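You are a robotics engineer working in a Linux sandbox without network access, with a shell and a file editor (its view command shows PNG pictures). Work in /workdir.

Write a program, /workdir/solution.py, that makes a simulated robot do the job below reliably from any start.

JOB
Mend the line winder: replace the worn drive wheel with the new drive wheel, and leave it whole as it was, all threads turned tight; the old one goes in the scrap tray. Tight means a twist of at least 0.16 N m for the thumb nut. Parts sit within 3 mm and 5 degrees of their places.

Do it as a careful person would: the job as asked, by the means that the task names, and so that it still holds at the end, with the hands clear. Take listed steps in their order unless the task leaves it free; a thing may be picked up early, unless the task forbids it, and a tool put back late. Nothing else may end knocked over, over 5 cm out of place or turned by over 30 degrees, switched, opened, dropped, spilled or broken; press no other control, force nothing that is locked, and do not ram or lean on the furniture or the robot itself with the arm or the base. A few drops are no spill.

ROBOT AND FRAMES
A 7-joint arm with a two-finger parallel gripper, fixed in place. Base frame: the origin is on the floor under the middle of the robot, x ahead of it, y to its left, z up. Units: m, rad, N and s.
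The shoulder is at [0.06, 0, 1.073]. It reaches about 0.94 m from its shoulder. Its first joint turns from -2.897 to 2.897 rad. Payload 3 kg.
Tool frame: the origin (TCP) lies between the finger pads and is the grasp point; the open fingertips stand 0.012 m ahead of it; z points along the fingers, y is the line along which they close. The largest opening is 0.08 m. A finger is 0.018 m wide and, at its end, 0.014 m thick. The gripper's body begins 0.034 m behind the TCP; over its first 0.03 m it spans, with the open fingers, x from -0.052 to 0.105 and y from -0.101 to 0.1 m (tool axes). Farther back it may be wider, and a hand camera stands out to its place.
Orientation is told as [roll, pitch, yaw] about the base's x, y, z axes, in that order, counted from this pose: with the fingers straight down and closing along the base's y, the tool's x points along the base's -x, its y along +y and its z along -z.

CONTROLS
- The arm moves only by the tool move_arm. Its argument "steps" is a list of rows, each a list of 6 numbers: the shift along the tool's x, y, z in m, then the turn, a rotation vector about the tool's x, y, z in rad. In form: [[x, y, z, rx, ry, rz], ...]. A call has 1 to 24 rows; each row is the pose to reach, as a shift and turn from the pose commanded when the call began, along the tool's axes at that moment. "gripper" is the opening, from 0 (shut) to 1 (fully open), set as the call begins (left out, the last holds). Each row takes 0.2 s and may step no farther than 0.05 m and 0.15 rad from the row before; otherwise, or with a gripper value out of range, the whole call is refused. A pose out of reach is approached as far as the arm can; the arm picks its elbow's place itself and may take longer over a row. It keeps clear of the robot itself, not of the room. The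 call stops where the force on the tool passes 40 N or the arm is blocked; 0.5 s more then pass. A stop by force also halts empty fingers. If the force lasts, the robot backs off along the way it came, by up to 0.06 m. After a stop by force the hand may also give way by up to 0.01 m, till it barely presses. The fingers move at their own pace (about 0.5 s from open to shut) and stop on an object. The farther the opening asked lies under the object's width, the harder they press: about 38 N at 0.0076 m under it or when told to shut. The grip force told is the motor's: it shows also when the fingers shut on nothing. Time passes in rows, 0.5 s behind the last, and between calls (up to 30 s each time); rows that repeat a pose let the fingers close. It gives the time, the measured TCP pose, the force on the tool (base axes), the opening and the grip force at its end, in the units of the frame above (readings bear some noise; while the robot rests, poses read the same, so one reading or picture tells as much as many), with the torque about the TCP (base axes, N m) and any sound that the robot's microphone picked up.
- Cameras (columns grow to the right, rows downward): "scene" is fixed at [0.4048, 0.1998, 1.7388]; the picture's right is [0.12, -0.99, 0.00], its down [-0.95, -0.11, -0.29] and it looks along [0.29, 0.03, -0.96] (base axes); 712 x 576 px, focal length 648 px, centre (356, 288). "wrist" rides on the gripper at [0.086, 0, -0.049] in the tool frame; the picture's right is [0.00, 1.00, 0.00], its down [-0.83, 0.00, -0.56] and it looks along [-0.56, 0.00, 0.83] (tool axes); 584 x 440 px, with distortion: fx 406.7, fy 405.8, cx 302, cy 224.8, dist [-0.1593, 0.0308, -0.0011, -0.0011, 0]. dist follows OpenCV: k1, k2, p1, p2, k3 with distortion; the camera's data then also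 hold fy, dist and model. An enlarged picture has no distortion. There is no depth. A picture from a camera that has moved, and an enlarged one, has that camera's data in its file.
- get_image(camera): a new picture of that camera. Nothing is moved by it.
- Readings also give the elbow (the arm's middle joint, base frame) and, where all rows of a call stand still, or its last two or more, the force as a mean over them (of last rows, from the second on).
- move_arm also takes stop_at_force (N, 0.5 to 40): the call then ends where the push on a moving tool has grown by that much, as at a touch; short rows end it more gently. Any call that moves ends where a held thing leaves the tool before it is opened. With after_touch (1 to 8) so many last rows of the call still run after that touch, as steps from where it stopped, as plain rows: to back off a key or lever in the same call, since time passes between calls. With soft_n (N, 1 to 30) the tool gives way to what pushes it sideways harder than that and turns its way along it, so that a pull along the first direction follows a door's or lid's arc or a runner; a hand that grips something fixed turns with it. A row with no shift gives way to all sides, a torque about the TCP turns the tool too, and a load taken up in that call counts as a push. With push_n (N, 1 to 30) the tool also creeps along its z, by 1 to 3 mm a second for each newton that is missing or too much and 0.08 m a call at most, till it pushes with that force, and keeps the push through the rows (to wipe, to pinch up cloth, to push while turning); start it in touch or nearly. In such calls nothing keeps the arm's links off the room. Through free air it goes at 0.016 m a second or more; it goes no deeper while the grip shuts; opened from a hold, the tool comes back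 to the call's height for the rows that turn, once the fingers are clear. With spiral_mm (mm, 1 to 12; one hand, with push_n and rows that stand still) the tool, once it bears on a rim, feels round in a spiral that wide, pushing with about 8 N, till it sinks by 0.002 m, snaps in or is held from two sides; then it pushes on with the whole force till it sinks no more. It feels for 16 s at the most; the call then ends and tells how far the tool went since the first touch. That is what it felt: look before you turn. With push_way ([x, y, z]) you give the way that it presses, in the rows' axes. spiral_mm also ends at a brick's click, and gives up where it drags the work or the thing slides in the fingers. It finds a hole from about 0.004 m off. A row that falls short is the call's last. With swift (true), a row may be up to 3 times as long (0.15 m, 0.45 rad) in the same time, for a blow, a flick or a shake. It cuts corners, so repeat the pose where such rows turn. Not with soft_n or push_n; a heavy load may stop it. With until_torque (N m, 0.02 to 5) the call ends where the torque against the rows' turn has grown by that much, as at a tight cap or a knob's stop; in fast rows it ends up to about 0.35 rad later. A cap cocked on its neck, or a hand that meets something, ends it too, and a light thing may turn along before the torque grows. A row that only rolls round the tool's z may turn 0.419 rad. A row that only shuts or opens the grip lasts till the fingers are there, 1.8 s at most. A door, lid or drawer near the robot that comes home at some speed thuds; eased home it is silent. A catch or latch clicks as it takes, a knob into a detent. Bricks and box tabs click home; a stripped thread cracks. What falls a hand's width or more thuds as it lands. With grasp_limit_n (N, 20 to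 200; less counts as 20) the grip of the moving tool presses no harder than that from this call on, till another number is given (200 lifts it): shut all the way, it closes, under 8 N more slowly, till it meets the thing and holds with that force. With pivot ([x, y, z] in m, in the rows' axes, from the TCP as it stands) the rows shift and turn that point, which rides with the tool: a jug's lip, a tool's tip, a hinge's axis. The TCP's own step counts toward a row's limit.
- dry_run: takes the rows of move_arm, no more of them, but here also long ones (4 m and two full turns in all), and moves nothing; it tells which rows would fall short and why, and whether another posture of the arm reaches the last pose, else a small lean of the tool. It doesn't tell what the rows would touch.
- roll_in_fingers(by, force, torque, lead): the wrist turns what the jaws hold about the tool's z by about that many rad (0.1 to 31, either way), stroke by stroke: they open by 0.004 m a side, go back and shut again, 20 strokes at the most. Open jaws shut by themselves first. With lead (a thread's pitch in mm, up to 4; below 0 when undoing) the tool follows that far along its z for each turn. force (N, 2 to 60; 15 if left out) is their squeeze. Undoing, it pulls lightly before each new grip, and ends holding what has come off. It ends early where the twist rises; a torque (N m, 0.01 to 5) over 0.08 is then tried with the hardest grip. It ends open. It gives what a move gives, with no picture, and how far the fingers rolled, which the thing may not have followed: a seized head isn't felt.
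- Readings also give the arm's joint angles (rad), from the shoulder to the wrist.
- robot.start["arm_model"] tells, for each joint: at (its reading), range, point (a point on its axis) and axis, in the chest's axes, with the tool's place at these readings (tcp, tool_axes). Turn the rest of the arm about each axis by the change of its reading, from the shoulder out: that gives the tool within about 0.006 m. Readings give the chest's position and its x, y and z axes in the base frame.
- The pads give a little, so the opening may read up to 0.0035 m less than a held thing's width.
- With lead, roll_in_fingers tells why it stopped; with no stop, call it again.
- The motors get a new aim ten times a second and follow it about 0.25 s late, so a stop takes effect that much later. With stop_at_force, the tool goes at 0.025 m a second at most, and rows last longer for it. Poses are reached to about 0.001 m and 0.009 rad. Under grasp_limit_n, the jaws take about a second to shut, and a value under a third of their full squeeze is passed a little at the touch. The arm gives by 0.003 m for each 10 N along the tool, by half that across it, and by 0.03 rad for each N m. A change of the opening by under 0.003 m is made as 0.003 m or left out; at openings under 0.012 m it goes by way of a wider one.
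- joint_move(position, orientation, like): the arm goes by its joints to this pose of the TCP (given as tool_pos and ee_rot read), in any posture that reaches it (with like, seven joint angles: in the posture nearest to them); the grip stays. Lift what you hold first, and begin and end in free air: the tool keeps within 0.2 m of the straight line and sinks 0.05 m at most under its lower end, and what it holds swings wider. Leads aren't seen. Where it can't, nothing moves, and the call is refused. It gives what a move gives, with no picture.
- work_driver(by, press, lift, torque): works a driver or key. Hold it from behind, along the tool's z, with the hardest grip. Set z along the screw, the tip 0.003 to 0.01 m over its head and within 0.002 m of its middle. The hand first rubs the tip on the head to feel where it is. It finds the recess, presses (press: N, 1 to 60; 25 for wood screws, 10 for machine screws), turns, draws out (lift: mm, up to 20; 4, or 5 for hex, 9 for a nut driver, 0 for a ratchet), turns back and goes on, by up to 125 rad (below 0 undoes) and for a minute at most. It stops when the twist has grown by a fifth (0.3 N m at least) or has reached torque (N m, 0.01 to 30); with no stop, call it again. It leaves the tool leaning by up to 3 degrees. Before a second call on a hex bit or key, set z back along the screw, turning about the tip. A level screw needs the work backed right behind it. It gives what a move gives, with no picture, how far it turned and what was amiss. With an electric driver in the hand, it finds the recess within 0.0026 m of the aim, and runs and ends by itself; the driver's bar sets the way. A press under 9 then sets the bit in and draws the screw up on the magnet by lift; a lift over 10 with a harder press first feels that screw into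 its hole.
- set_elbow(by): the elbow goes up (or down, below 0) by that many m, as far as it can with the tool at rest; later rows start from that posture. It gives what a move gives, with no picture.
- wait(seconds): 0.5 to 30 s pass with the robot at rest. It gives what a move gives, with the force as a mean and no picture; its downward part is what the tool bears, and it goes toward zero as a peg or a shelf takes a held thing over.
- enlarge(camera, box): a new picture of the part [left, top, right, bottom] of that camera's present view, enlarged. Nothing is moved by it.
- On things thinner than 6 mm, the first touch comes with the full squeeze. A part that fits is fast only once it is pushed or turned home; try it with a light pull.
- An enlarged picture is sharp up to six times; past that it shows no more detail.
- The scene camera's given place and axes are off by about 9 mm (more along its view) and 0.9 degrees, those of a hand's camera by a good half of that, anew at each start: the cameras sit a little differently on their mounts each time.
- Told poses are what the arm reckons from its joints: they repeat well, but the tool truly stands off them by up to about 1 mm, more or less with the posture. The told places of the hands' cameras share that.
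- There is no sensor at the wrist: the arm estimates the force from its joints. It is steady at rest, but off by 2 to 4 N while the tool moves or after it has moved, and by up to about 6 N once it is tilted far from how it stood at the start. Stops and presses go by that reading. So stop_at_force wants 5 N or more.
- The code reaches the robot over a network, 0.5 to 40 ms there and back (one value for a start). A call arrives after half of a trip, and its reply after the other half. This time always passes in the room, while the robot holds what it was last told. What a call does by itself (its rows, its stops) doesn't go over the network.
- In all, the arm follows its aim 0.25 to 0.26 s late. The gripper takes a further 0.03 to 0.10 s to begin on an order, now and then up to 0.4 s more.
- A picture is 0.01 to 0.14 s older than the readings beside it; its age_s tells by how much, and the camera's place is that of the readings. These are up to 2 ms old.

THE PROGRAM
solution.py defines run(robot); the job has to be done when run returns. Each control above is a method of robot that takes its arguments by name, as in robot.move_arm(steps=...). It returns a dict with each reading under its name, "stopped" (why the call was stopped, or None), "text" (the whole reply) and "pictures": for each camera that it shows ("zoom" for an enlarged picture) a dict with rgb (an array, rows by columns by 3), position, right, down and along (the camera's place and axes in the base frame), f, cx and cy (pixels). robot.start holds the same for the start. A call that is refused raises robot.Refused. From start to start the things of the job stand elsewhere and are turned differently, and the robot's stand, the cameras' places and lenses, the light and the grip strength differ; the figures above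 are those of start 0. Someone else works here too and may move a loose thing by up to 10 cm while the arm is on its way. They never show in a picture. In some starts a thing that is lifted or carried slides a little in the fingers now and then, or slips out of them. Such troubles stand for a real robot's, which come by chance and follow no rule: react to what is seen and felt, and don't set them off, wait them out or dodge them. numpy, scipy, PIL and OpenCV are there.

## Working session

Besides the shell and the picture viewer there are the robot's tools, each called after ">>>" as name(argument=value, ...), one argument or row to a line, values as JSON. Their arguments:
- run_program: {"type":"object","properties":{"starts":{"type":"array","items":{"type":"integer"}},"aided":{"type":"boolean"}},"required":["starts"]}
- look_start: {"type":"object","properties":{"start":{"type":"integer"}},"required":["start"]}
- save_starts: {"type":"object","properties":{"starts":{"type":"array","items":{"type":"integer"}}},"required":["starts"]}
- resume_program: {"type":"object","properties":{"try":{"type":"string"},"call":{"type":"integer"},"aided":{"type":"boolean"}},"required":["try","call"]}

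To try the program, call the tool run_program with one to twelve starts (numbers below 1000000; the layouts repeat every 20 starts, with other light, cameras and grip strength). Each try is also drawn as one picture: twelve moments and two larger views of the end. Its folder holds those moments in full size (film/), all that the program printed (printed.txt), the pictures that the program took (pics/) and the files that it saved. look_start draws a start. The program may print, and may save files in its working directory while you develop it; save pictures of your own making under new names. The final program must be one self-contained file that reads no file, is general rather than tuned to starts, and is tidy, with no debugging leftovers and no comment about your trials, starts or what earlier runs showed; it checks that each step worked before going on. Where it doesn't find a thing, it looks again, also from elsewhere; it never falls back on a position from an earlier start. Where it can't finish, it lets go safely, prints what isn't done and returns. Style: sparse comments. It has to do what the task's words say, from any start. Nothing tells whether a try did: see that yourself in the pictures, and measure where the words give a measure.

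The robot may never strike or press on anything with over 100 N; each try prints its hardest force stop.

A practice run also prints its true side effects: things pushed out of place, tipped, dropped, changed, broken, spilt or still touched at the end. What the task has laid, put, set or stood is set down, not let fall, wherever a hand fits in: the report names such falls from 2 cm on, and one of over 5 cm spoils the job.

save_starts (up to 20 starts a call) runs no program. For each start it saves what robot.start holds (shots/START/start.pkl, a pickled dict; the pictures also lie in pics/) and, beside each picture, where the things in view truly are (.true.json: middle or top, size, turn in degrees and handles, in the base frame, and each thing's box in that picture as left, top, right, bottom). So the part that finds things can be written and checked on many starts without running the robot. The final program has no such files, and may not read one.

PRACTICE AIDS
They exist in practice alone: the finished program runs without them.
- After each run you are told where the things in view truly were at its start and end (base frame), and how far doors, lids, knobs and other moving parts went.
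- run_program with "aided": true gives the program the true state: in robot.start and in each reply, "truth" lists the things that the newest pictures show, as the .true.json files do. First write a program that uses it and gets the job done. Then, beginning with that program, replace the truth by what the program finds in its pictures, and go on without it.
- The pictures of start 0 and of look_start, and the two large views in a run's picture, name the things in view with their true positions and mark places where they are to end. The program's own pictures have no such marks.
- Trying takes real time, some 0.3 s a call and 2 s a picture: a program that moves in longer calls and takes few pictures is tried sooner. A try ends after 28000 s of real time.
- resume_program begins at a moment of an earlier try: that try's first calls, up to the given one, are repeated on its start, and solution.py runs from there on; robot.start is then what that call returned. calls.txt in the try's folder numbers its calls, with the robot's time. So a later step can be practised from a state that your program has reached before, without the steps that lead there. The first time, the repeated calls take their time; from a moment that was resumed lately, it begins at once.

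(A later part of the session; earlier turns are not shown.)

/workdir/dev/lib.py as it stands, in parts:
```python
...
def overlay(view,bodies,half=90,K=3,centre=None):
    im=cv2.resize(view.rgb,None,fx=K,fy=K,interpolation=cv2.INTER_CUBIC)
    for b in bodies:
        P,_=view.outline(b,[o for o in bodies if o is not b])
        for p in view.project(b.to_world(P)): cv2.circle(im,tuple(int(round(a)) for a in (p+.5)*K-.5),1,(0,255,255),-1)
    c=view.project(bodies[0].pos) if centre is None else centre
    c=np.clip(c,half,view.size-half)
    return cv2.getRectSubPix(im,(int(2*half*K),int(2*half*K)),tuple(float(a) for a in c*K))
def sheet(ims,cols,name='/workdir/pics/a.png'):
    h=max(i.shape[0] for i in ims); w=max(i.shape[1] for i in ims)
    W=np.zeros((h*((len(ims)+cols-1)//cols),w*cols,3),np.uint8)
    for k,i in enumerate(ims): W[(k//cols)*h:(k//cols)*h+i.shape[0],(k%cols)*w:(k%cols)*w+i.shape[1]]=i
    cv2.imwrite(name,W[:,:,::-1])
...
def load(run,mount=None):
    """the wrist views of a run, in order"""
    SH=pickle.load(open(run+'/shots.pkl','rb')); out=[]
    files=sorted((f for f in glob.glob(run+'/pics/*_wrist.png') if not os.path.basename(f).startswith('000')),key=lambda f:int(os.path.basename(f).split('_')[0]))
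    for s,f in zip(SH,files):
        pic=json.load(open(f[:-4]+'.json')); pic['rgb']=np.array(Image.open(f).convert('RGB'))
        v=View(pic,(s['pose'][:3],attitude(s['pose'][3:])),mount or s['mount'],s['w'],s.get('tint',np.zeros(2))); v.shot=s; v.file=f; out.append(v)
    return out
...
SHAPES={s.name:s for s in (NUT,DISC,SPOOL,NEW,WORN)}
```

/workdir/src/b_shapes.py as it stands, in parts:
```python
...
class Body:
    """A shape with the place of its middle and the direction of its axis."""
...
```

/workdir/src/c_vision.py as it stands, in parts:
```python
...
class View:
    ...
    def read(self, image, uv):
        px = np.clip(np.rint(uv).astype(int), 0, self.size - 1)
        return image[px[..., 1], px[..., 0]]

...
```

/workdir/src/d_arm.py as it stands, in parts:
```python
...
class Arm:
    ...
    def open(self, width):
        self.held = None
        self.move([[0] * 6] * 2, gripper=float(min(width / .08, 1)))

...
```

>>> run_program(
  starts=[13,16,101,102,103,104,105,106],
  aided=true,
)

```text
start 13: the program ran to its end; ended at 843 s after 317 calls; force stops 0; side effects: none; picture: runs/012_start13/film.png
truly, at the start (base frame, m): new drive wheel middle [0.858, 0.21, 0.753], turned -130.0 degrees; wound spool middle [0.739, 0.23, 0.821], turned -45.0 degrees; clamp disc middle [0.739, 0.23, 0.852], turned -45.0 degrees; thumb nut middle [0.739, 0.23, 0.865], turned -45.0 degrees; worn drive wheel middle [0.739, 0.23, 0.783], turned -45.0 degrees; scrap top [0.502, 0.424, 0.744], turned -45.0 degrees
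truly, at the end (base frame, m): new drive wheel middle [0.739, 0.23, 0.783], turned -30.0 degrees; wound spool middle [0.738, 0.23, 0.821], turned 52.0 degrees; clamp disc middle [0.739, 0.23, 0.852], turned -118.0 degrees; thumb nut middle [0.739, 0.23, 0.865], turned -81.0 degrees; worn drive wheel middle [0.501, 0.424, 0.757], turned -35.0 degrees; scrap top [0.502, 0.424, 0.744], turned -45.0 degrees; leaflet middle [0.903, 0.447, 0.873], turned -55.0 degrees; scrap tray middle [0.502, 0.424, 0.752], turned -45.0 degrees
truly, parts that move: brown mailer left inner wall turns from 90 (shut) to 0 (open) degrees: -0 at the start, -0 to -0 on the way, -0 at the end; brown mailer left wall top turns from 90 (shut) to 0 (open) degrees: -0 at the start, -0 to -0 on the way, -0 at the end; brown mailer left outer wall turns from 90 (shut) to 0 (open) degrees: -0 at the start, -0 to -0 on the way, -0 at the end; brown mailer left back ear turns from 90 (shut) to 0 (open) degrees: 0 at the start, 0 to 0 on the way, 0 at the end
Trying again: the new drive wheel does not go down the spindle.
The line winder is mended.

start 16: the program ran to its end; ended at 680 s after 282 calls; force stops 0; side effects: none; picture: runs/012_start16/film.png
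truly, at the start (base frame, m): new drive wheel middle [0.711, 0.045, 0.753], turned -102.0 degrees; wound spool middle [0.845, 0.124, 0.821], turned -45.0 degrees; clamp disc middle [0.845, 0.124, 0.852], turned -45.0 degrees; thumb nut middle [0.845, 0.124, 0.865], turned -45.0 degrees; worn drive wheel middle [0.845, 0.124, 0.783], turned -45.0 degrees; scrap top [0.608, 0.318, 0.744], turned -45.0 degrees; scrap tray middle [0.608, 0.318, 0.752], turned -45.0 degrees
truly, at the end (base frame, m): new drive wheel middle [0.845, 0.123, 0.783], turned -88.0 degrees; wound spool middle [0.846, 0.123, 0.821], turned 26.0 degrees; clamp disc middle [0.846, 0.124, 0.852], turned -55.0 degrees; thumb nut middle [0.794, 0.106, 0.767], turned 111.0 degrees; worn drive wheel middle [0.61, 0.318, 0.757], turned -92.0 degrees; leaflet middle [1.042, 0.206, 0.873], turned -54.0 degrees; scrap tray middle [0.608, 0.318, 0.752], turned -45.0 degrees
Trying again: the thumb nut slipped from the fingers.
Trying again: the thumb nut does not go down the spindle.
Trying again: there is no place to set the thumb nut down.
Trying again: there is no place to set the thumb nut down.
Trying again: there is no place to set the thumb nut down.
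Trying again: there is no place to set the thumb nut down.
Trying again: there is no place to set the thumb nut down.
Trying again: there is no place to set the thumb nut down.
Trying again: there is no place to set the thumb nut down.
Trying again: there is no place to set the thumb nut down.
Trying again: there is no place to set the thumb nut down.
Trying again: there is no place to set the thumb nut down.
Giving up: the thumb nut could not be put in its place. Not done: turn the thumb nut tight.

start 101: the program ran to its end; ended at 728 s after 274 calls; force stops 0; side effects: none; picture: runs/012_start101/film.png
truly, at the start (base frame, m): new drive wheel middle [0.825, 0.054, 0.753], turned 24.0 degrees; wound spool middle [0.704, 0.265, 0.821], turned -45.0 degrees; clamp disc middle [0.704, 0.265, 0.852], turned -45.0 degrees; thumb nut middle [0.704, 0.265, 0.865], turned -45.0 degrees; worn drive wheel middle [0.704, 0.265, 0.783], turned -45.0 degrees; scrap top [0.467, 0.46, 0.744], turned -45.0 degrees
truly, at the end (base frame, m): new drive wheel middle [0.703, 0.265, 0.783], turned 64.0 degrees; wound spool middle [0.704, 0.266, 0.821], turned -27.0 degrees; clamp disc middle [0.704, 0.265, 0.852], turned -7.0 degrees; thumb nut middle [0.704, 0.265, 0.865], turned -53.0 degrees; worn drive wheel middle [0.466, 0.46, 0.757], turned -40.0 degrees; scrap top [0.467, 0.46, 0.744], turned -45.0 degrees; leaflet middle [0.799, 0.429, 0.873], turned -44.0 degrees; scrap tray middle [0.467, 0.46, 0.752], turned -45.0 degrees
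truly, parts that move: brown mailer left inner wall turns from 90 (shut) to 0 (open) degrees: -0 at the start, -0 to -0 on the way, -0 at the end
Trying again: the wound spool is not where it was.
The line winder is mended.

start 102: the program ran to its end; ended at 5242 s after 926 calls; force stops 0; side effects: none; picture: runs/012_start102/film.png
truly, at the start (base frame, m): new drive wheel middle [0.876, 0.098, 0.753], turned 3.0 degrees; wound spool middle [0.81, 0.23, 0.821], turned -45.0 degrees; clamp disc middle [0.81, 0.23, 0.852], turned -45.0 degrees; thumb nut middle [0.81, 0.23, 0.865], turned -45.0 degrees; worn drive wheel middle [0.81, 0.23, 0.783], turned -45.0 degrees; scrap top [0.573, 0.424, 0.744], turned -45.0 degrees
truly, at the end (base frame, m): new drive wheel middle [0.81, 0.229, 0.783], turned 54.0 degrees; wound spool middle [0.81, 0.229, 0.821], turned -18.0 degrees; clamp disc middle [0.81, 0.23, 0.852], turned -20.0 degrees; thumb nut middle [0.81, 0.23, 0.865], turned 114.0 degrees; worn drive wheel middle [0.572, 0.425, 0.757], turned -12.0 degrees; scrap top [0.573, 0.424, 0.744], turned -45.0 degrees; leaflet middle [0.921, 0.492, 0.873], turned -51.0 degrees; scrap tray middle [0.573, 0.424, 0.752], turned -45.0 degrees
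truly, parts that move: brown mailer left inner wall turns from 90 (shut) to 0 (open) degrees: -0 at the start, -0 to -0 on the way, -0 at the end; brown mailer left wall top turns from 90 (shut) to 0 (open) degrees: -0 at the start, -0 to -0 on the way, -0 at the end; brown mailer left outer wall turns from 90 (shut) to 0 (open) degrees: -0 at the start, -0 to -0 on the way, -0 at the end
Trying again: the fingers missed the clamp disc.
Trying again: the clamp disc is not where it was.
Trying again: the thumb nut is not tight on its seat.
Trying again: the thumb nut is not tight on its seat.
Trying again: the thumb nut is not tight on its seat.
Trying again: the thumb nut is not tight on its seat.
Trying again: the thumb nut is not tight on its seat.
Trying again: the thumb nut is not tight on its seat.
Trying again: the thumb nut is not tight on its seat.
Trying again: the thumb nut is not tight on its seat.
Trying again: the thumb nut is not tight on its seat.
Trying again: the thumb nut is not tight on its seat.
Trying again: the thumb nut does not go down the spindle.
Trying again: the thumb nut is not tight on its seat.
Giving up: the thumb nut could not be put in its place. Not done: turn the thumb nut tight.

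start 103: the program ran to its end; ended at 748 s after 289 calls; force stops 0; side effects: none; picture: runs/012_start103/film.png
truly, at the start (base frame, m): new drive wheel middle [0.477, 0.551, 0.753], turned -114.0 degrees; wound spool middle [0.315, 0.583, 0.821], turned -45.0 degrees; clamp disc middle [0.315, 0.583, 0.852], turned -45.0 degrees; thumb nut middle [0.315, 0.583, 0.865], turned -45.0 degrees; worn drive wheel middle [0.315, 0.583, 0.783], turned -45.0 degrees; scrap top [0.078, 0.778, 0.744], turned -45.0 degrees; scrap tray middle [0.078, 0.778, 0.752], turned -45.0 degrees
truly, at the end (base frame, m): new drive wheel middle [0.315, 0.583, 0.783], turned -16.0 degrees; wound spool middle [0.315, 0.583, 0.821], turned -15.0 degrees; clamp disc middle [0.314, 0.584, 0.852], turned -41.0 degrees; thumb nut middle [0.315, 0.583, 0.865], turned -68.0 degrees; worn drive wheel middle [0.077, 0.777, 0.757], turned -154.0 degrees; scrap top [0.078, 0.778, 0.744], turned -45.0 degrees; leaflet middle [0.35, 0.854, 0.873], turned -39.0 degrees; scrap tray middle [0.078, 0.778, 0.752], turned -45.0 degrees
Trying again: the wound spool does not go down the spindle.
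The line winder is mended.

start 104: the program ran to its end; ended at 709 s after 274 calls; force stops 0; side effects: none; picture: runs/012_start104/film.png
truly, at the start (base frame, m): new drive wheel middle [0.739, -0.014, 0.753], turned 135.0 degrees; wound spool middle [0.704, 0.124, 0.821], turned -45.0 degrees; clamp disc middle [0.704, 0.124, 0.852], turned -45.0 degrees; thumb nut middle [0.704, 0.124, 0.865], turned -45.0 degrees; worn drive wheel middle [0.704, 0.124, 0.783], turned -45.0 degrees; scrap top [0.467, 0.318, 0.744], turned -45.0 degrees
truly, at the end (base frame, m): new drive wheel middle [0.703, 0.124, 0.783], turned 141.0 degrees; wound spool middle [0.703, 0.123, 0.821], turned 89.0 degrees; clamp disc middle [0.704, 0.124, 0.852], turned 10.0 degrees; thumb nut middle [0.704, 0.124, 0.865], turned 108.0 degrees; worn drive wheel middle [0.467, 0.319, 0.757], turned -41.0 degrees; scrap top [0.466, 0.318, 0.744], turned -45.0 degrees; leaflet middle [0.849, 0.362, 0.873], turned -42.0 degrees; scrap tray middle [0.466, 0.318, 0.752], turned -45.0 degrees
truly, parts that move: brown mailer left inner wall turns from 90 (shut) to 0 (open) degrees: -0 at the start, -0 to -0 on the way, -0 at the end; brown mailer left wall top turns from 90 (shut) to 0 (open) degrees: -0 at the start, -0 to -0 on the way, -0 at the end
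Trying again: the thumb nut slipped from the fingers.
The line winder is mended.

start 105: the program ran to its end; ended at 675 s after 251 calls; force stops 0; side effects: none; picture: runs/012_start105/film.png
truly, at the start (base frame, m): new drive wheel middle [0.757, 0.164, 0.753], turned -57.0 degrees; wound spool middle [0.668, 0.23, 0.821], turned -45.0 degrees; clamp disc middle [0.668, 0.23, 0.852], turned -45.0 degrees; thumb nut middle [0.668, 0.23, 0.865], turned -45.0 degrees; worn drive wheel middle [0.668, 0.23, 0.783], turned -45.0 degrees; scrap top [0.431, 0.424, 0.744], turned -45.0 degrees
truly, at the end (base frame, m): new drive wheel middle [0.668, 0.23, 0.783], turned -40.0 degrees; wound spool middle [0.668, 0.23, 0.821], turned 43.0 degrees; clamp disc middle [0.668, 0.229, 0.852], turned -120.0 degrees; thumb nut middle [0.668, 0.23, 0.865], turned -18.0 degrees; worn drive wheel middle [0.431, 0.425, 0.757], turned -47.0 degrees; scrap top [0.431, 0.424, 0.744], turned -45.0 degrees; leaflet middle [0.886, 0.408, 0.873], turned -60.0 degrees; scrap tray middle [0.431, 0.424, 0.752], turned -45.0 degrees
The line winder is mended.

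start 106: the program ran to its end; ended at 960 s after 287 calls; force stops 0; side effects: none; picture: runs/012_start106/film.png
truly, at the start (base frame, m): new drive wheel middle [0.811, -0.008, 0.753], turned -60.0 degrees; wound spool middle [0.81, 0.159, 0.821], turned -45.0 degrees; clamp disc middle [0.81, 0.159, 0.852], turned -45.0 degrees; thumb nut middle [0.81, 0.159, 0.865], turned -45.0 degrees; worn drive wheel middle [0.81, 0.159, 0.783], turned -45.0 degrees; scrap top [0.573, 0.354, 0.744], turned -45.0 degrees
truly, at the end (base frame, m): new drive wheel middle [0.809, 0.159, 0.783], turned -49.0 degrees; wound spool middle [0.809, 0.159, 0.821], turned 18.0 degrees; clamp disc middle [0.809, 0.159, 0.852], turned -97.0 degrees; thumb nut middle [0.81, 0.159, 0.865], turned 133.0 degrees; worn drive wheel middle [0.573, 0.354, 0.757], turned -12.0 degrees; scrap top [0.573, 0.354, 0.744], turned -45.0 degrees; leaflet middle [0.914, 0.483, 0.873], turned -52.0 degrees; scrap tray middle [0.573, 0.354, 0.752], turned -45.0 degrees
Trying again: the thumb nut does not come off.
The line winder is mended.
```

```bash
cd /workdir; dev/lg 012_start102 0 9999 260 | grep -n "fasten" | head -3;  dev/lg 012_start102 0 9999 260 | awk '/fasten/{c++} c>=1&&c<=3' | head -48
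```

```text
144:  631 #289  fasten
161:  829 #319  fasten RAISED Mishap the thumb nut is not tight on its seat
177: 1046 #346  fasten
  631 #289  fasten
  631 #289    thread_on
  635 #292      match -> (0.4351, thumb [0.8098 0.2298 0.8957] tilt 2 err[1.8 3.8 -1.3] tt 0)
  640 #296      ! move_arm [0.8083, 0.2282, 0.8863] [-0.004, 0.007, 1.049] F [-1.8, -0.3, -0.5] w 0.0288 ["stopped in row 7: TOUCH
  642 #297      ! move_arm [0.8083, 0.2282, 0.8863] [-0.004, 0.009, 1.049] F [-1.7, -0.2, -0.9] w 0.0288 ["stopped in row 4: TOUCH
  645 #298      ! move_arm [0.8099, 0.2312, 0.8782] [0.002, 0.002, 1.049] F [-0.5, 0.7, 0.7] w 0.0288 ['stopped in row 6: it sank and bears again, or is held from two sides
  647 #299      ! move_arm [0.8099, 0.2312, 0.8782] [0.002, 0.002, 1.049] F [-0.7, 0.6, 0.2] w 0.0288 ["stopped in row 4: TOUCH
  648 #300      ! move_arm [0.8099, 0.2312, 0.8782] [0.002, 0.002, 1.049] F [-0.6, 0.7, 0.2] w 0.0288 ["stopped in row 4: TOUCH
  648 #301      match -> (0.5106, thumb [0.8105 0.2325 0.8724] tilt 2 err[0.5 2.5 -0.6] tt 0)
  648 #301      lower -> 0.0023
  651 #304      match -> (0.6867, thumb [0.8101 0.2315 0.8723] tilt 0 err[0.1 1.5 -0.7] tt 0)
  720 #309    ! roll_in_fingers [0.8094, 0.2297, 0.8735] [-0.009, -0.005, -1.398] F [0.1, -0.2, -1.4] w 0.0448 ['fingers rolled: 18.151\nstrokes: 7']
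  781 #310    ! roll_in_fingers [0.8094, 0.2304, 0.8698] [-0.001, 0.003, -1.579] F [-0.5, -0.1, -1.1] w 0.0448 ['fingers rolled: 15.882\nstrokes: 6']
  815 #311    ! roll_in_fingers [0.8094, 0.2301, 0.8698] [0.002, 0.002, 1.007] F [0.0, 1.0, -0.5] w 0.0448 ['fingers rolled: 3.229\nstrokes: 4\nthe twist at the wrist rose to the torque asked for']
  817 #312    examine thumb [0.8092 0.2300 0.8622] tilt 0 err[-0.8 0.0 -10.8] tt 0
  829 #319      match -> (0.6710, thumb [0.8088 0.2302 0.8670] tilt 2 err[-1.2 0.2 2.0] tt 0)
  829 #319    examine -> (0.6690, thumb [0.8088 0.2301 0.8670] tilt 2 err[-1.2 0.1 2.0] tt 0)
  829 #319  fasten RAISED Mishap the thumb nut is not tight on its seat
  829 #319  back_off
  831 #320  search thumb nut
  836 #323    candidates -> ((0.6780, thumb [0.8094 0.2303 0.8741] tilt 0 err[-0.6 0.3 9.1] tt 0), (0.0777, thumb [0.8038 0.1885 0.7702] tilt 89 err[-6.2 -41.5 -94.8] tt 0), (0.0599, thumb [0.7982 0.2097 0.7615] tilt 1 err[-11.8 -20.3 -103.5] tt 0), (0.0517, t
  836 #323    examine thumb [0.8094 0.2303 0.8741] tilt 0 err[-0.6 0.3 9.1] tt 0
  842 #329      match -> (0.7627, thumb [0.8096 0.2296 0.8648] tilt 3 err[-0.4 -0.4 -0.2] tt 0)
  842 #329    examine -> (0.7519, thumb [0.8096 0.2296 0.8648] tilt 2 err[-0.4 -0.4 -0.2] tt 0)
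  842 #329  search -> thumb [0.8096 0.2296 0.8648] tilt 2 err[-0.4 -0.4 -0.2] tt 0
  842 #329  pick thumb [0.8096 0.2296 0.8648] tilt 2 err[-0.4 -0.4 -0.2] tt 0
  842 #330    plan_grip -> ([0.809 0.229 0.872 1.047 -0.026 -0.011], 0.0290, True)
  850 #333    match -> (0.6288, thumb [0.8099 0.2312 0.8648] tilt 2 err[-0.1 1.2 -0.2] tt 0)
  854 #337    match -> (0.5354, thumb [0.8103 0.2321 0.8646] tilt 2 err[0.3 2.1 -0.4] tt 0)
  925 #341    ! roll_in_fingers [0.8093, 0.2299, 0.8762] [-0.014, 0.028, -2.444] F [-0.5, 0.1, -1.8] w 0.0448 ['fingers rolled: -15.359\nstrokes: 6']
  999 #342    ! roll_in_fingers [0.8091, 0.2299, 0.879] [-0.015, 0.022, -2.442] F [-0.1, -1.1, -0.9] w 0.0448 ['fingers rolled: -15.708\nstrokes: 6']
 1044 #343    ! roll_in_fingers [0.8089, 0.2298, 0.8864] [-0.023, 0.025, -2.449] F [0.4, -0.5, -2.2] w 0.0288 ['fingers rolled: -9.425\nstrokes: 4\nit has come off its thread and is still held']
 1046 #346    match -> (0.6319, thumb [0.8066 0.2273 0.8911] tilt 2 err[-3.4 -2.7 -0.9] tt 2)
 1046 #346  fasten
 1046 #346    thread_on
 1054 #350      match -> (0.6350, thumb [0.8089 0.2295 0.8967] tilt 2 err[0.9 2.5 -0.3] tt 1)
 1059 #354      ! move_arm [0.8085, 0.2294, 0.8879] [0.002, -0.005, 1.051] F [-0.8, 1.5, 0.8] w 0.0284 ["stopped in row 7: TOUCH
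 1061 #355      ! move_arm [0.8084, 0.229, 0.8882] [-0.005, -0.003, 1.044] F [2.7, 1.1, 0.0] w 0.0284 ["stopped in row 5: TOUCH
 1064 #356      ! move_arm [0.8096, 0.2304, 0.881] [0.002, 0.0, 1.044] F [-0.1, -1.0, 0.9] w 0.0284 ['stopped in row 6: it sank and bears again, or is held from two sides
 1066 #357      ! move_arm [0.8096, 0.2304, 0.881] [0.002, 0.002, 1.044] F [-0.2, -1.5, 0.6] w 0.0284 ["stopped in row 4: TOUCH
 1067 #358      ! move_arm [0.8096, 0.2304, 0.881] [0.002, 0.002, 1.044] F [-0.5, -1.7, 0.8] w 0.0284 ["stopped in row 4: TOUCH
 1067 #359      match -> (0.6145, thumb [0.8106 0.2323 0.8726] tilt 1 err[0.6 2.3 -0.4] tt 0)
 1067 #359      lower -> 0.0027
 1070 #362      match -> (0.7656, thumb [0.8099 0.2312 0.8725] tilt 0 err[-0.1 1.2 -0.5] tt 0)
 1137 #365    ! roll_in_fingers [0.8094, 0.2301, 0.8723] [0.004, 0.01, -1.587] F [-1.1, -1.4, 0.3] w 0.0448 ['fingers rolled: 18.326\nstrokes: 7']
 1199 #366    ! roll_in_fingers [0.8093, 0.2297, 0.87] [0.009, 0.009, -1.593] F [-0.8, -0.4, -1.4] w 0.0448 ['fingers rolled: 15.708\nstrokes: 6']
 1236 #367    ! roll_in_fingers [0.8094, 0.2301, 0.8702] [0.0, -0.023, 1.033] F [-1.7, 0.2, -0.7] w 0.0448 ['fingers rolled: 3.211\nstrokes: 4\nthe twist at the wrist rose to the torque asked for']
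 1237 #368    examine thumb [0.8092 0.2300 0.8622] tilt 0 err[-0.8 0.0 -10.8] tt 0
```

```bash
cd /workdir; dev/lg 012_start16 0 9999 200 | awk '/fasten/{c++} c>=1' | head -52; echo; dev/lg 012_start106 0 520 260 | head -30
```

```text
  553 #225  fasten
  553 #225    thread_on
  554 #227      ! move_arm [0.8307, 0.0089, 0.8361] [0.002, 0.005, 0.917] F [-0.4, 0.3, -0.2] w 0.0 ['stopped in row 4: the held thing left the tool
  554 #227    thread_on RAISED Mishap the thumb nut slipped from the fingers
  554 #227  fasten RAISED Mishap the thumb nut slipped from the fingers
  554 #227  back_off
  555 #228  search thumb nut
  560 #231    candidates -> ((0.9229, thumb [0.8484 -0.0137 0.7453] tilt 1 err[0.4 0.3 -1.7] tt 0), (0.9204, thumb [0.8483 -0.0136 0.7455] tilt 1 err[0.3 0.4 -1.5] tt 0), (0.9191, thumb [0.8483 -0.013
  560 #231    examine thumb [0.8484 -0.0137 0.7453] tilt 1 err[0.4 0.3 -1.7] tt 0
  574 #238      match -> (0.8499, thumb [0.8484 -0.0132 0.7470] tilt 2 err[0.4 0.8 -0.0] tt 0)
  574 #238    examine -> (0.8477, thumb [0.8484 -0.0132 0.7476] tilt 0 err[0.4 0.8 0.6] tt 0)
  574 #238  search -> thumb [0.8484 -0.0132 0.7476] tilt 0 err[0.4 0.8 0.6] tt 0
  574 #238  pick thumb [0.8484 -0.0132 0.7476] tilt 0 err[0.4 0.8 0.6] tt 0
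  574 #239    plan_grip -> ([0.848 -0.013 0.755 1.440 0.000 0.000], 0.0290, True)
  578 #242    match -> (0.7321, thumb [0.8480 -0.0139 0.7476] tilt 0 err[0.0 0.1 0.6] tt 0)
  582 #245    match -> (0.6266, thumb [0.8479 -0.0146 0.7480] tilt 0 err[-0.1 -0.6 1.0] tt 0)
  588 #251    match -> (0.5402, thumb [0.8478 -0.0110 0.7699] tilt 2 err[0.8 2.0 -1.1] tt 0)
  588 #251  fasten
  588 #251    thread_on
  593 #254      match -> (0.4544, thumb [0.8379 0.1152 0.9092] tilt 8 err[-5.1 -6.8 8.2] tt 2)
  598 #258      ! move_arm [0.8337, 0.1273, 0.8876] [-0.004, 0.105, 0.872] F [-1.1, 2.2, 1.9] w 0.0285 ["stopped in row 3: TOUCH
  599 #259      ! move_arm [0.8312, 0.1266, 0.8878] [-0.003, 0.105, 0.874] F [-1.5, 0.3, 1.0] w 0.0285 ["stopped in row 4: TOUCH
  604 #260      ! move_arm [0.8264, 0.1231, 0.875] [-0.002, 0.105, 0.873] F [-1.5, -0.5, 2.0] w 0.0285 ['stopped in row 6: it sank and bears again, or is held from two sides
  606 #261      ! move_arm [0.8264, 0.1231, 0.875] [-0.002, 0.105, 0.874] F [-1.1, -0.1, 2.2] w 0.0285 ["stopped in row 4: TOUCH
  607 #262      ! move_arm [0.8264, 0.1231, 0.875] [-0.002, 0.105, 0.874] F [-0.4, 0.0, 2.0] w 0.0285 ["stopped in row 4: TOUCH
  607 #263      match -> (0.4348, thumb [0.8200 0.1145 0.8799] tilt 1 err[-5.0 -7.5 12.9] tt 17)
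  607 #263      lower -> 0.0065
  607 #263    thread_on RAISED Mishap the thumb nut does not go down the spindle
  607 #263  fasten RAISED Mishap the thumb nut does not go down the spindle
  607 #263  back_off
  609 #264  park
  609 #264  park RAISED Mishap there is no place to set the thumb nut down
  609 #264  back_off
  614 #265  park
  614 #265  park RAISED Mishap there is no place to set the thumb nut down
  614 #265  back_off
  620 #266  park
  620 #266  park RAISED Mishap there is no place to set the thumb nut down
  620 #266  back_off
  625 #267  park
  625 #267  park RAISED Mishap there is no place to set the thumb nut down
  625 #267  back_off
  630 #268  park
  630 #268  park RAISED Mishap there is no place to set the thumb nut down
  630 #268  back_off
  636 #269  park
  636 #269  park RAISED Mishap there is no place to set the thumb nut down
  636 #269  back_off
  643 #270  park
  643 #270  park RAISED Mishap there is no place to set the thumb nut down
  643 #270  back_off
  648 #271  park

    0 #0  survey
   35 #21    calibrate -> (True, [0.809 0.159 0.741], [0.735 0.234 0.741])
   35 #21    find_tray -> True
   35 #21    candidates -> ((0.9089, new [0.8102 -0.0085 0.7510] tilt 1 err[-0.8 -0.5 -2.0] tt 0), (0.9084, new [0.8102 -0.0085 0.7511] tilt 1 err[-0.8 -0.5 -1.9] tt 0), (0.8759, new [0.8114 -0.0089 0.7519] tilt 1 err[0.4 -0.9 -1.1] tt 0), (0.8751, new [0.8114
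   35 #21  pick thumb [0.8095 0.1591 0.8659] tilt 0 err[-0.5 0.1 0.9] tt 0
   35 #22    plan_grip -> ([0.809 0.159 0.873 0.916 0.000 0.000], 0.0290, True)
   45 #25    match -> (0.6820, thumb [0.8096 0.1594 0.8664] tilt 0 err[-0.4 0.4 1.4] tt 0)
   48 #28    match -> (0.6180, thumb [0.8093 0.1588 0.8672] tilt 0 err[-0.7 -0.2 2.2] tt 0)
  119 #32    ! roll_in_fingers [0.8094, 0.1588, 0.877] [0.009, 0.009, -2.749] F [-0.4, -0.1, 1.7] w 0.0456 ['fingers rolled: -15.184\nstrokes: 6']
  192 #33    ! roll_in_fingers [0.8093, 0.1587, 0.881] [-0.007, 0.009, -2.562] F [0.8, -1.0, 1.8] w 0.0446 ['fingers rolled: -15.882\nstrokes: 6']
  260 #34    ! roll_in_fingers [0.809, 0.1596, 0.8838] [-0.005, -0.014, 2.243] F [0.7, -2.2, 1.0] w 0.045 ['fingers rolled: -11.083\nstrokes: 6']
  328 #35    ! roll_in_fingers [0.8093, 0.1587, 0.8886] [-0.01, 0.0, -2.471] F [-1.4, -1.0, 0.9] w 0.045 ['fingers rolled: -14.137\nstrokes: 6']
  389 #36    ! roll_in_fingers [0.8097, 0.1588, 0.8899] [-0.005, 0.002, 2.494] F [0.1, -2.5, 0.9] w 0.0453 ['fingers rolled: -8.884\nstrokes: 5\nthe twist at the wrist rose to the torque asked for']
  421 #37    ! roll_in_fingers [0.8103, 0.1585, 0.8901] [-0.002, 0.004, 2.508] F [0.3, 0.2, 1.1] w 0.0443 ['fingers rolled: -3.718\nstrokes: 3\nthe twist at the wrist rose to the torque asked for']
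  421 #37  pick RAISED Mishap the thumb nut does not come off
  421 #37  back_off
  422 #38  search thumb nut
  425 #41    candidates -> ((0.8530, thumb [0.8099 0.1588 0.8770] tilt 0 err[-0.1 -0.2 4.0] tt 0), (0.0676, thumb [0.7872 0.1403 0.7640] tilt 4 err[-22.8 -18.7 -109.0] tt 0), (0.0588, thumb [0.7690 0.1392 0.7841] tilt 2 err[-41.0 -19.8 -88.9] tt 0), (0.0000, t
  425 #41    examine thumb [0.8099 0.1588 0.8770] tilt 0 err[-0.1 -0.2 4.0] tt 0
  431 #47      match -> (0.8073, thumb [0.8095 0.1593 0.8737] tilt 2 err[-0.5 0.3 0.7] tt 0)
  431 #47    examine -> (0.8057, thumb [0.8095 0.1593 0.8737] tilt 2 err[-0.5 0.3 0.7] tt 0)
  431 #47  search -> thumb [0.8095 0.1593 0.8737] tilt 2 err[-0.5 0.3 0.7] tt 0
  431 #47  pick thumb [0.8095 0.1593 0.8737] tilt 2 err[-0.5 0.3 0.7] tt 0
  431 #48    plan_grip -> ([0.810 0.159 0.881 1.047 -0.020 0.025], 0.0290, True)
  437 #51    match -> (0.7024, thumb [0.8099 0.1590 0.8743] tilt 2 err[-0.1 0.0 1.3] tt 0)
  441 #55    match -> (0.7058, thumb [0.8098 0.1588 0.8741] tilt 2 err[-0.2 -0.2 1.1] tt 0)
  479 #59    ! roll_in_fingers [0.8094, 0.1588, 0.8877] [-0.03, 0.007, -2.449] F [-1.0, -0.8, 0.2] w 0.0291 ['fingers rolled: -5.934\nstrokes: 5\nit has come off its thread and is still held']
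  481 #62    match -> (0.6217, thumb [0.8089 0.1584 0.8967] tilt 2 err[-1.1 -0.6 0.7] tt 3)
  481 #62  park
  492 #67    ! move_arm [0.8379, 0.0582, 0.7565] [-0.003, 0.009, 1.918] F [-0.1, -0.7, 0.9] w 0.0291 ["stopped in row 8: TOUCH
```

```bash
cd /workdir; for r in runs/012_*; do echo $r; grep -h "calibrate\|roll_in" $r/log.txt | head -5 | sed 's/ T \[[^]]*\]//; s/roll_in_fingers//; s/fingers rolled//' | cut -c1-190;  grep -m1 "pick thumb" $r/log.txt; done | grep -v "15\.[0-9]*.nstrokes: 6"; dev/lg 012_start13 0 9999 200 | grep -B14 -m1 "RAISED"; dev/lg 012_start103 0 9999 200 | grep -B12 -m1 "RAISED"
```

```text
runs/012_start101
   33 #21    calibrate -> (True, [0.704 0.265 0.741], [0.630 0.340 0.741])
  235 #35    !  [0.7037, 0.2641, 0.8874] [-0.007, 0.005, -2.115] F [0.9, 0.7, -1.5] w 0.0289 [': -9.425\nstrokes: 4\nstopped: it has come off its thread and is still held']
  625 #264    !  [0.704, 0.2659, 0.8779] [0.014, -0.002, -1.763] F [-0.9, 0.9, 1.3] w 0.0448 [': 18.675\nstrokes: 7']
   33 #21  pick thumb [0.7039 0.2654 0.8662] tilt 0 err[-0.1 0.4 1.2] ttilt 0
runs/012_start102
   34 #21    calibrate -> (False, [0.807 0.230 0.740], [0.736 0.303 0.740])
   63 #37    calibrate -> (True, [0.809 0.230 0.737], [0.736 0.305 0.737])
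  145 #48    !  [0.8093, 0.2299, 0.8735] [0.002, 0.002, -2.588] F [-1.2, 0.7, -0.4] w 0.0552 [': -12.06\nstrokes: 6']
  280 #50    !  [0.8087, 0.2297, 0.8855] [-0.009, 0.009, -2.408] F [-3.0, -0.2, -1.7] w 0.0288 [': -12.741\nstrokes: 5\nstopped: it has come off its thread and is still held']
   63 #37  pick thumb [0.8092 0.2300 0.8622] tilt 0 err[-0.8 0.0 -2.8] ttilt 0
runs/012_start103
   34 #21    calibrate -> (True, [0.315 0.583 0.740], [0.240 0.657 0.740])
  237 #35    !  [0.3148, 0.5829, 0.8878] [-0.005, -0.002, -1.323] F [-1.5, 1.2, 0.2] w 0.0288 [': -9.425\nstrokes: 4\nstopped: it has come off its thread and is still held']
  646 #279    !  [0.3143, 0.583, 0.8751] [-0.007, 0.012, -1.054] F [-0.1, 0.7, 2.0] w 0.0447 [': 18.675\nstrokes: 7']
   34 #21  pick thumb [0.3145 0.5829 0.8649] tilt 0 err[-0.5 -0.1 -0.1] ttilt 0
runs/012_start104
   33 #21    calibrate -> (True, [0.704 0.124 0.741], [0.630 0.198 0.741])
  232 #33    !  [0.703, 0.1237, 0.8862] [0.016, -0.004, -2.374] F [-0.9, 1.4, -1.5] w 0.0287 [': -9.25\nstrokes: 4\nstopped: it has come off its thread and is still held']
  607 #264    !  [0.7038, 0.1228, 0.8765] [-0.002, 0.01, -2.101] F [-1.7, 0.3, -0.6] w 0.0449 [': 18.675\nstrokes: 7']
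   33 #21  pick thumb [0.7038 0.1237 0.8655] tilt 0 err[-0.2 -0.3 0.5] ttilt 0
runs/012_start105
   34 #21    calibrate -> (True, [0.668 0.230 0.741], [0.594 0.304 0.741])
  235 #35    !  [0.6674, 0.2297, 0.8865] [0.012, 0.003, -2.12] F [-1.7, 0.3, -2.7] w 0.0289 [': -9.425\nstrokes: 4\nstopped: it has come off its thread and is still held']
  581 #241    !  [0.6678, 0.2302, 0.8772] [0.004, 0.012, -1.928] F [-0.7, 0.7, -0.2] w 0.0448 [': 18.85\nstrokes: 7']
   34 #21  pick thumb [0.6684 0.2297 0.8655] tilt 0 err[0.4 -0.3 0.5] ttilt 0
runs/012_start106
   35 #21    calibrate -> (True, [0.809 0.159 0.741], [0.735 0.234 0.741])
  260 #34    !  [0.809, 0.1596, 0.8838] [-0.005, -0.014, 2.243] F [0.7, -2.2, 1.0] w 0.045 [': -11.083\nstrokes: 6']
  328 #35    !  [0.8093, 0.1587, 0.8886] [-0.01, 0.0, -2.471] F [-1.4, -1.0, 0.9] w 0.045 [': -14.137\nstrokes: 6']
   35 #21  pick thumb [0.8095 0.1591 0.8659] tilt 0 err[-0.5 0.1 0.9] ttilt 0
runs/012_start13
   34 #21    calibrate -> (True, [0.739 0.229 0.741], [0.665 0.303 0.741])
  265 #35    !  [0.7389, 0.2296, 0.8818] [-0.002, 0.014, 2.571] F [1.2, -0.5, 1.3] w 0.045 [': -11.083\nstrokes: 6']
  284 #36    !  [0.7383, 0.2296, 0.8868] [0.014, 0.009, -2.321] F [0.9, 0.3, -0.8] w 0.0291 [': -4.538\nstrokes: 2\nstopped: it has come off its thread and is still held']
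   34 #21  pick thumb [0.7388 0.2290 0.8655] tilt 0 err[-0.2 -1.0 0.5] ttilt 0
runs/012_start16
   34 #21    calibrate -> (True, [0.845 0.124 0.741], [0.771 0.198 0.741])
  266 #35    !  [0.8452, 0.1238, 0.8857] [0.0, 0.026, 2.112] F [0.1, -0.8, 0.2] w 0.0449 [': -11.083\nstrokes: 6']
  286 #36    !  [0.846, 0.1244, 0.8914] [0.03, 0.005, -2.6] F [-0.9, 1.1, -0.9] w 0.0293 [': -4.712\nstrokes: 3\nstopped: it has come off its thread and is still held']
   34 #21  pick thumb [0.8452 0.1238 0.8656] tilt 0 err[0.2 -0.2 0.6] ttilt 0
  442 #147    match -> (0.5540, new [0.8549 0.1301 0.7520] tilt 0 err[1.9 0.1 -1.0] tt 1)
  442 #147    lower -> -0.0016
  445 #150    match -> (0.8017, new [0.8526 0.1296 0.7528] tilt 0 err[-0.4 -0.4 -0.2] tt 0)
  445 #150  pick new [0.8526 0.1296 0.7528] tilt 0 err[-0.4 -0.4 -0.2] tt 0
  445 #151    plan_grip -> ([0.851 0.129 0.772 3.534 0.750 -0.000], 0.0230, True)
  456 #155    match -> (0.8648, new [0.8528 0.1300 0.7530] tilt 0 err[-0.2 0.0 -0.0] tt 0)
  458 #157    match -> (0.7966, new [0.8526 0.1297 0.7529] tilt 0 err[-0.4 -0.3 -0.1] tt 0)
  465 #163    match -> (0.8473, new [0.8519 0.1283 0.7777] tilt 0 err[-0.1 0.3 0.7] tt 0)
  465 #163  thread_on
  480 #168    match -> (0.7761, new [0.7381 0.2294 0.9058] tilt 0 err[0.1 -0.6 0.8] tt 1)
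  492 #174    ! move_arm [0.7392, 0.2286, 0.8032] [-0.002, 0.763, -1.047] F [2.0, -1.4, 2.6] w 0.0226 ["stopped in row 6: TOUCH
  494 #175    ! move_arm [0.7391, 0.2285, 0.8032] [-0.002, 0.763, -1.047] F [1.8, -1.3, 2.4] w 0.0226 ["stopped in row 3: TOUCH
  494 #176    match -> (0.7344, new [0.7387 0.2290 0.7894] tilt 2 err[-0.3 -0.0 6.4] tt 1)
  494 #176    lower -> 0.0050
  494 #176  thread_on RAISED Mishap the new drive wheel does not go down the spindle
  441 #165    Q5 [0.822, 0.529, 0.489, 2.29, -1.96, 0.724, -0.665]
  441 #166    match -> (0.4722, wound [0.2297 0.5129 0.7641] tilt 0 err[-0.3 -0.1 -0.9] tt 0)
  443 #167    Q5 [0.833, 0.585, 0.476, 2.265, -2.002, 0.745, -0.632]
  444 #168    Q5 [0.836, 0.585, 0.476, 2.269, -2.007, 0.752, -0.625]
  445 #169    Q5 [0.82, 0.515, 0.49, 2.295, -1.953, 0.723, -0.67]
  445 #170    match -> (0.5659, wound [0.2303 0.5126 0.7917] tilt 1 err[0.3 -0.4 2.7] tt 0)
  445 #170  thread_on
  449 #173    match -> (0.4267, wound [0.3143 0.5827 0.9185] tilt 1 err[-0.7 -0.3 2.5] tt 1)
  460 #179    ! move_arm [0.3123, 0.5822, 0.8294] [0.0, 0.761, -2.96] F [0.4, 2.3, 2.9] w 0.043 ["stopped in row 6: TOUCH
  461 #180    ! move_arm [0.3122, 0.5825, 0.8294] [0.002, 0.761, -2.96] F [-2.1, 1.8, 3.1] w 0.043 ["stopped in row 3: TOUCH
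  461 #181    match -> (0.4718, wound [0.3141 0.5826 0.8251] tilt 1 err[0.1 -0.4 4.1] tt 0)
  461 #181    lower -> 0.0039
  461 #181  thread_on RAISED Mishap the wound spool does not go down the spindle
```

```bash
cd /workdir; cat > dev/t10.py <<'E'
exec(open('dev/lib.py').read())
ims=[]
for run,call in (('012_start103',181),('012_start13',176),('012_start103',166),('012_start16',254)):
    v=[v for v in load('runs/'+run) if v.shot['call']==call][0]
    n=v.shot['held'][0] if v.shot['held'] else 'wound spool'
    b=Body(SHAPES[n],np.array(v.shot['truth'][n]['centre']))
    ims.append(overlay(v,[b],half=160,K=1.6))
sheet(ims,2)
E
python3 dev/t10.py
```

```text
(no output)
```

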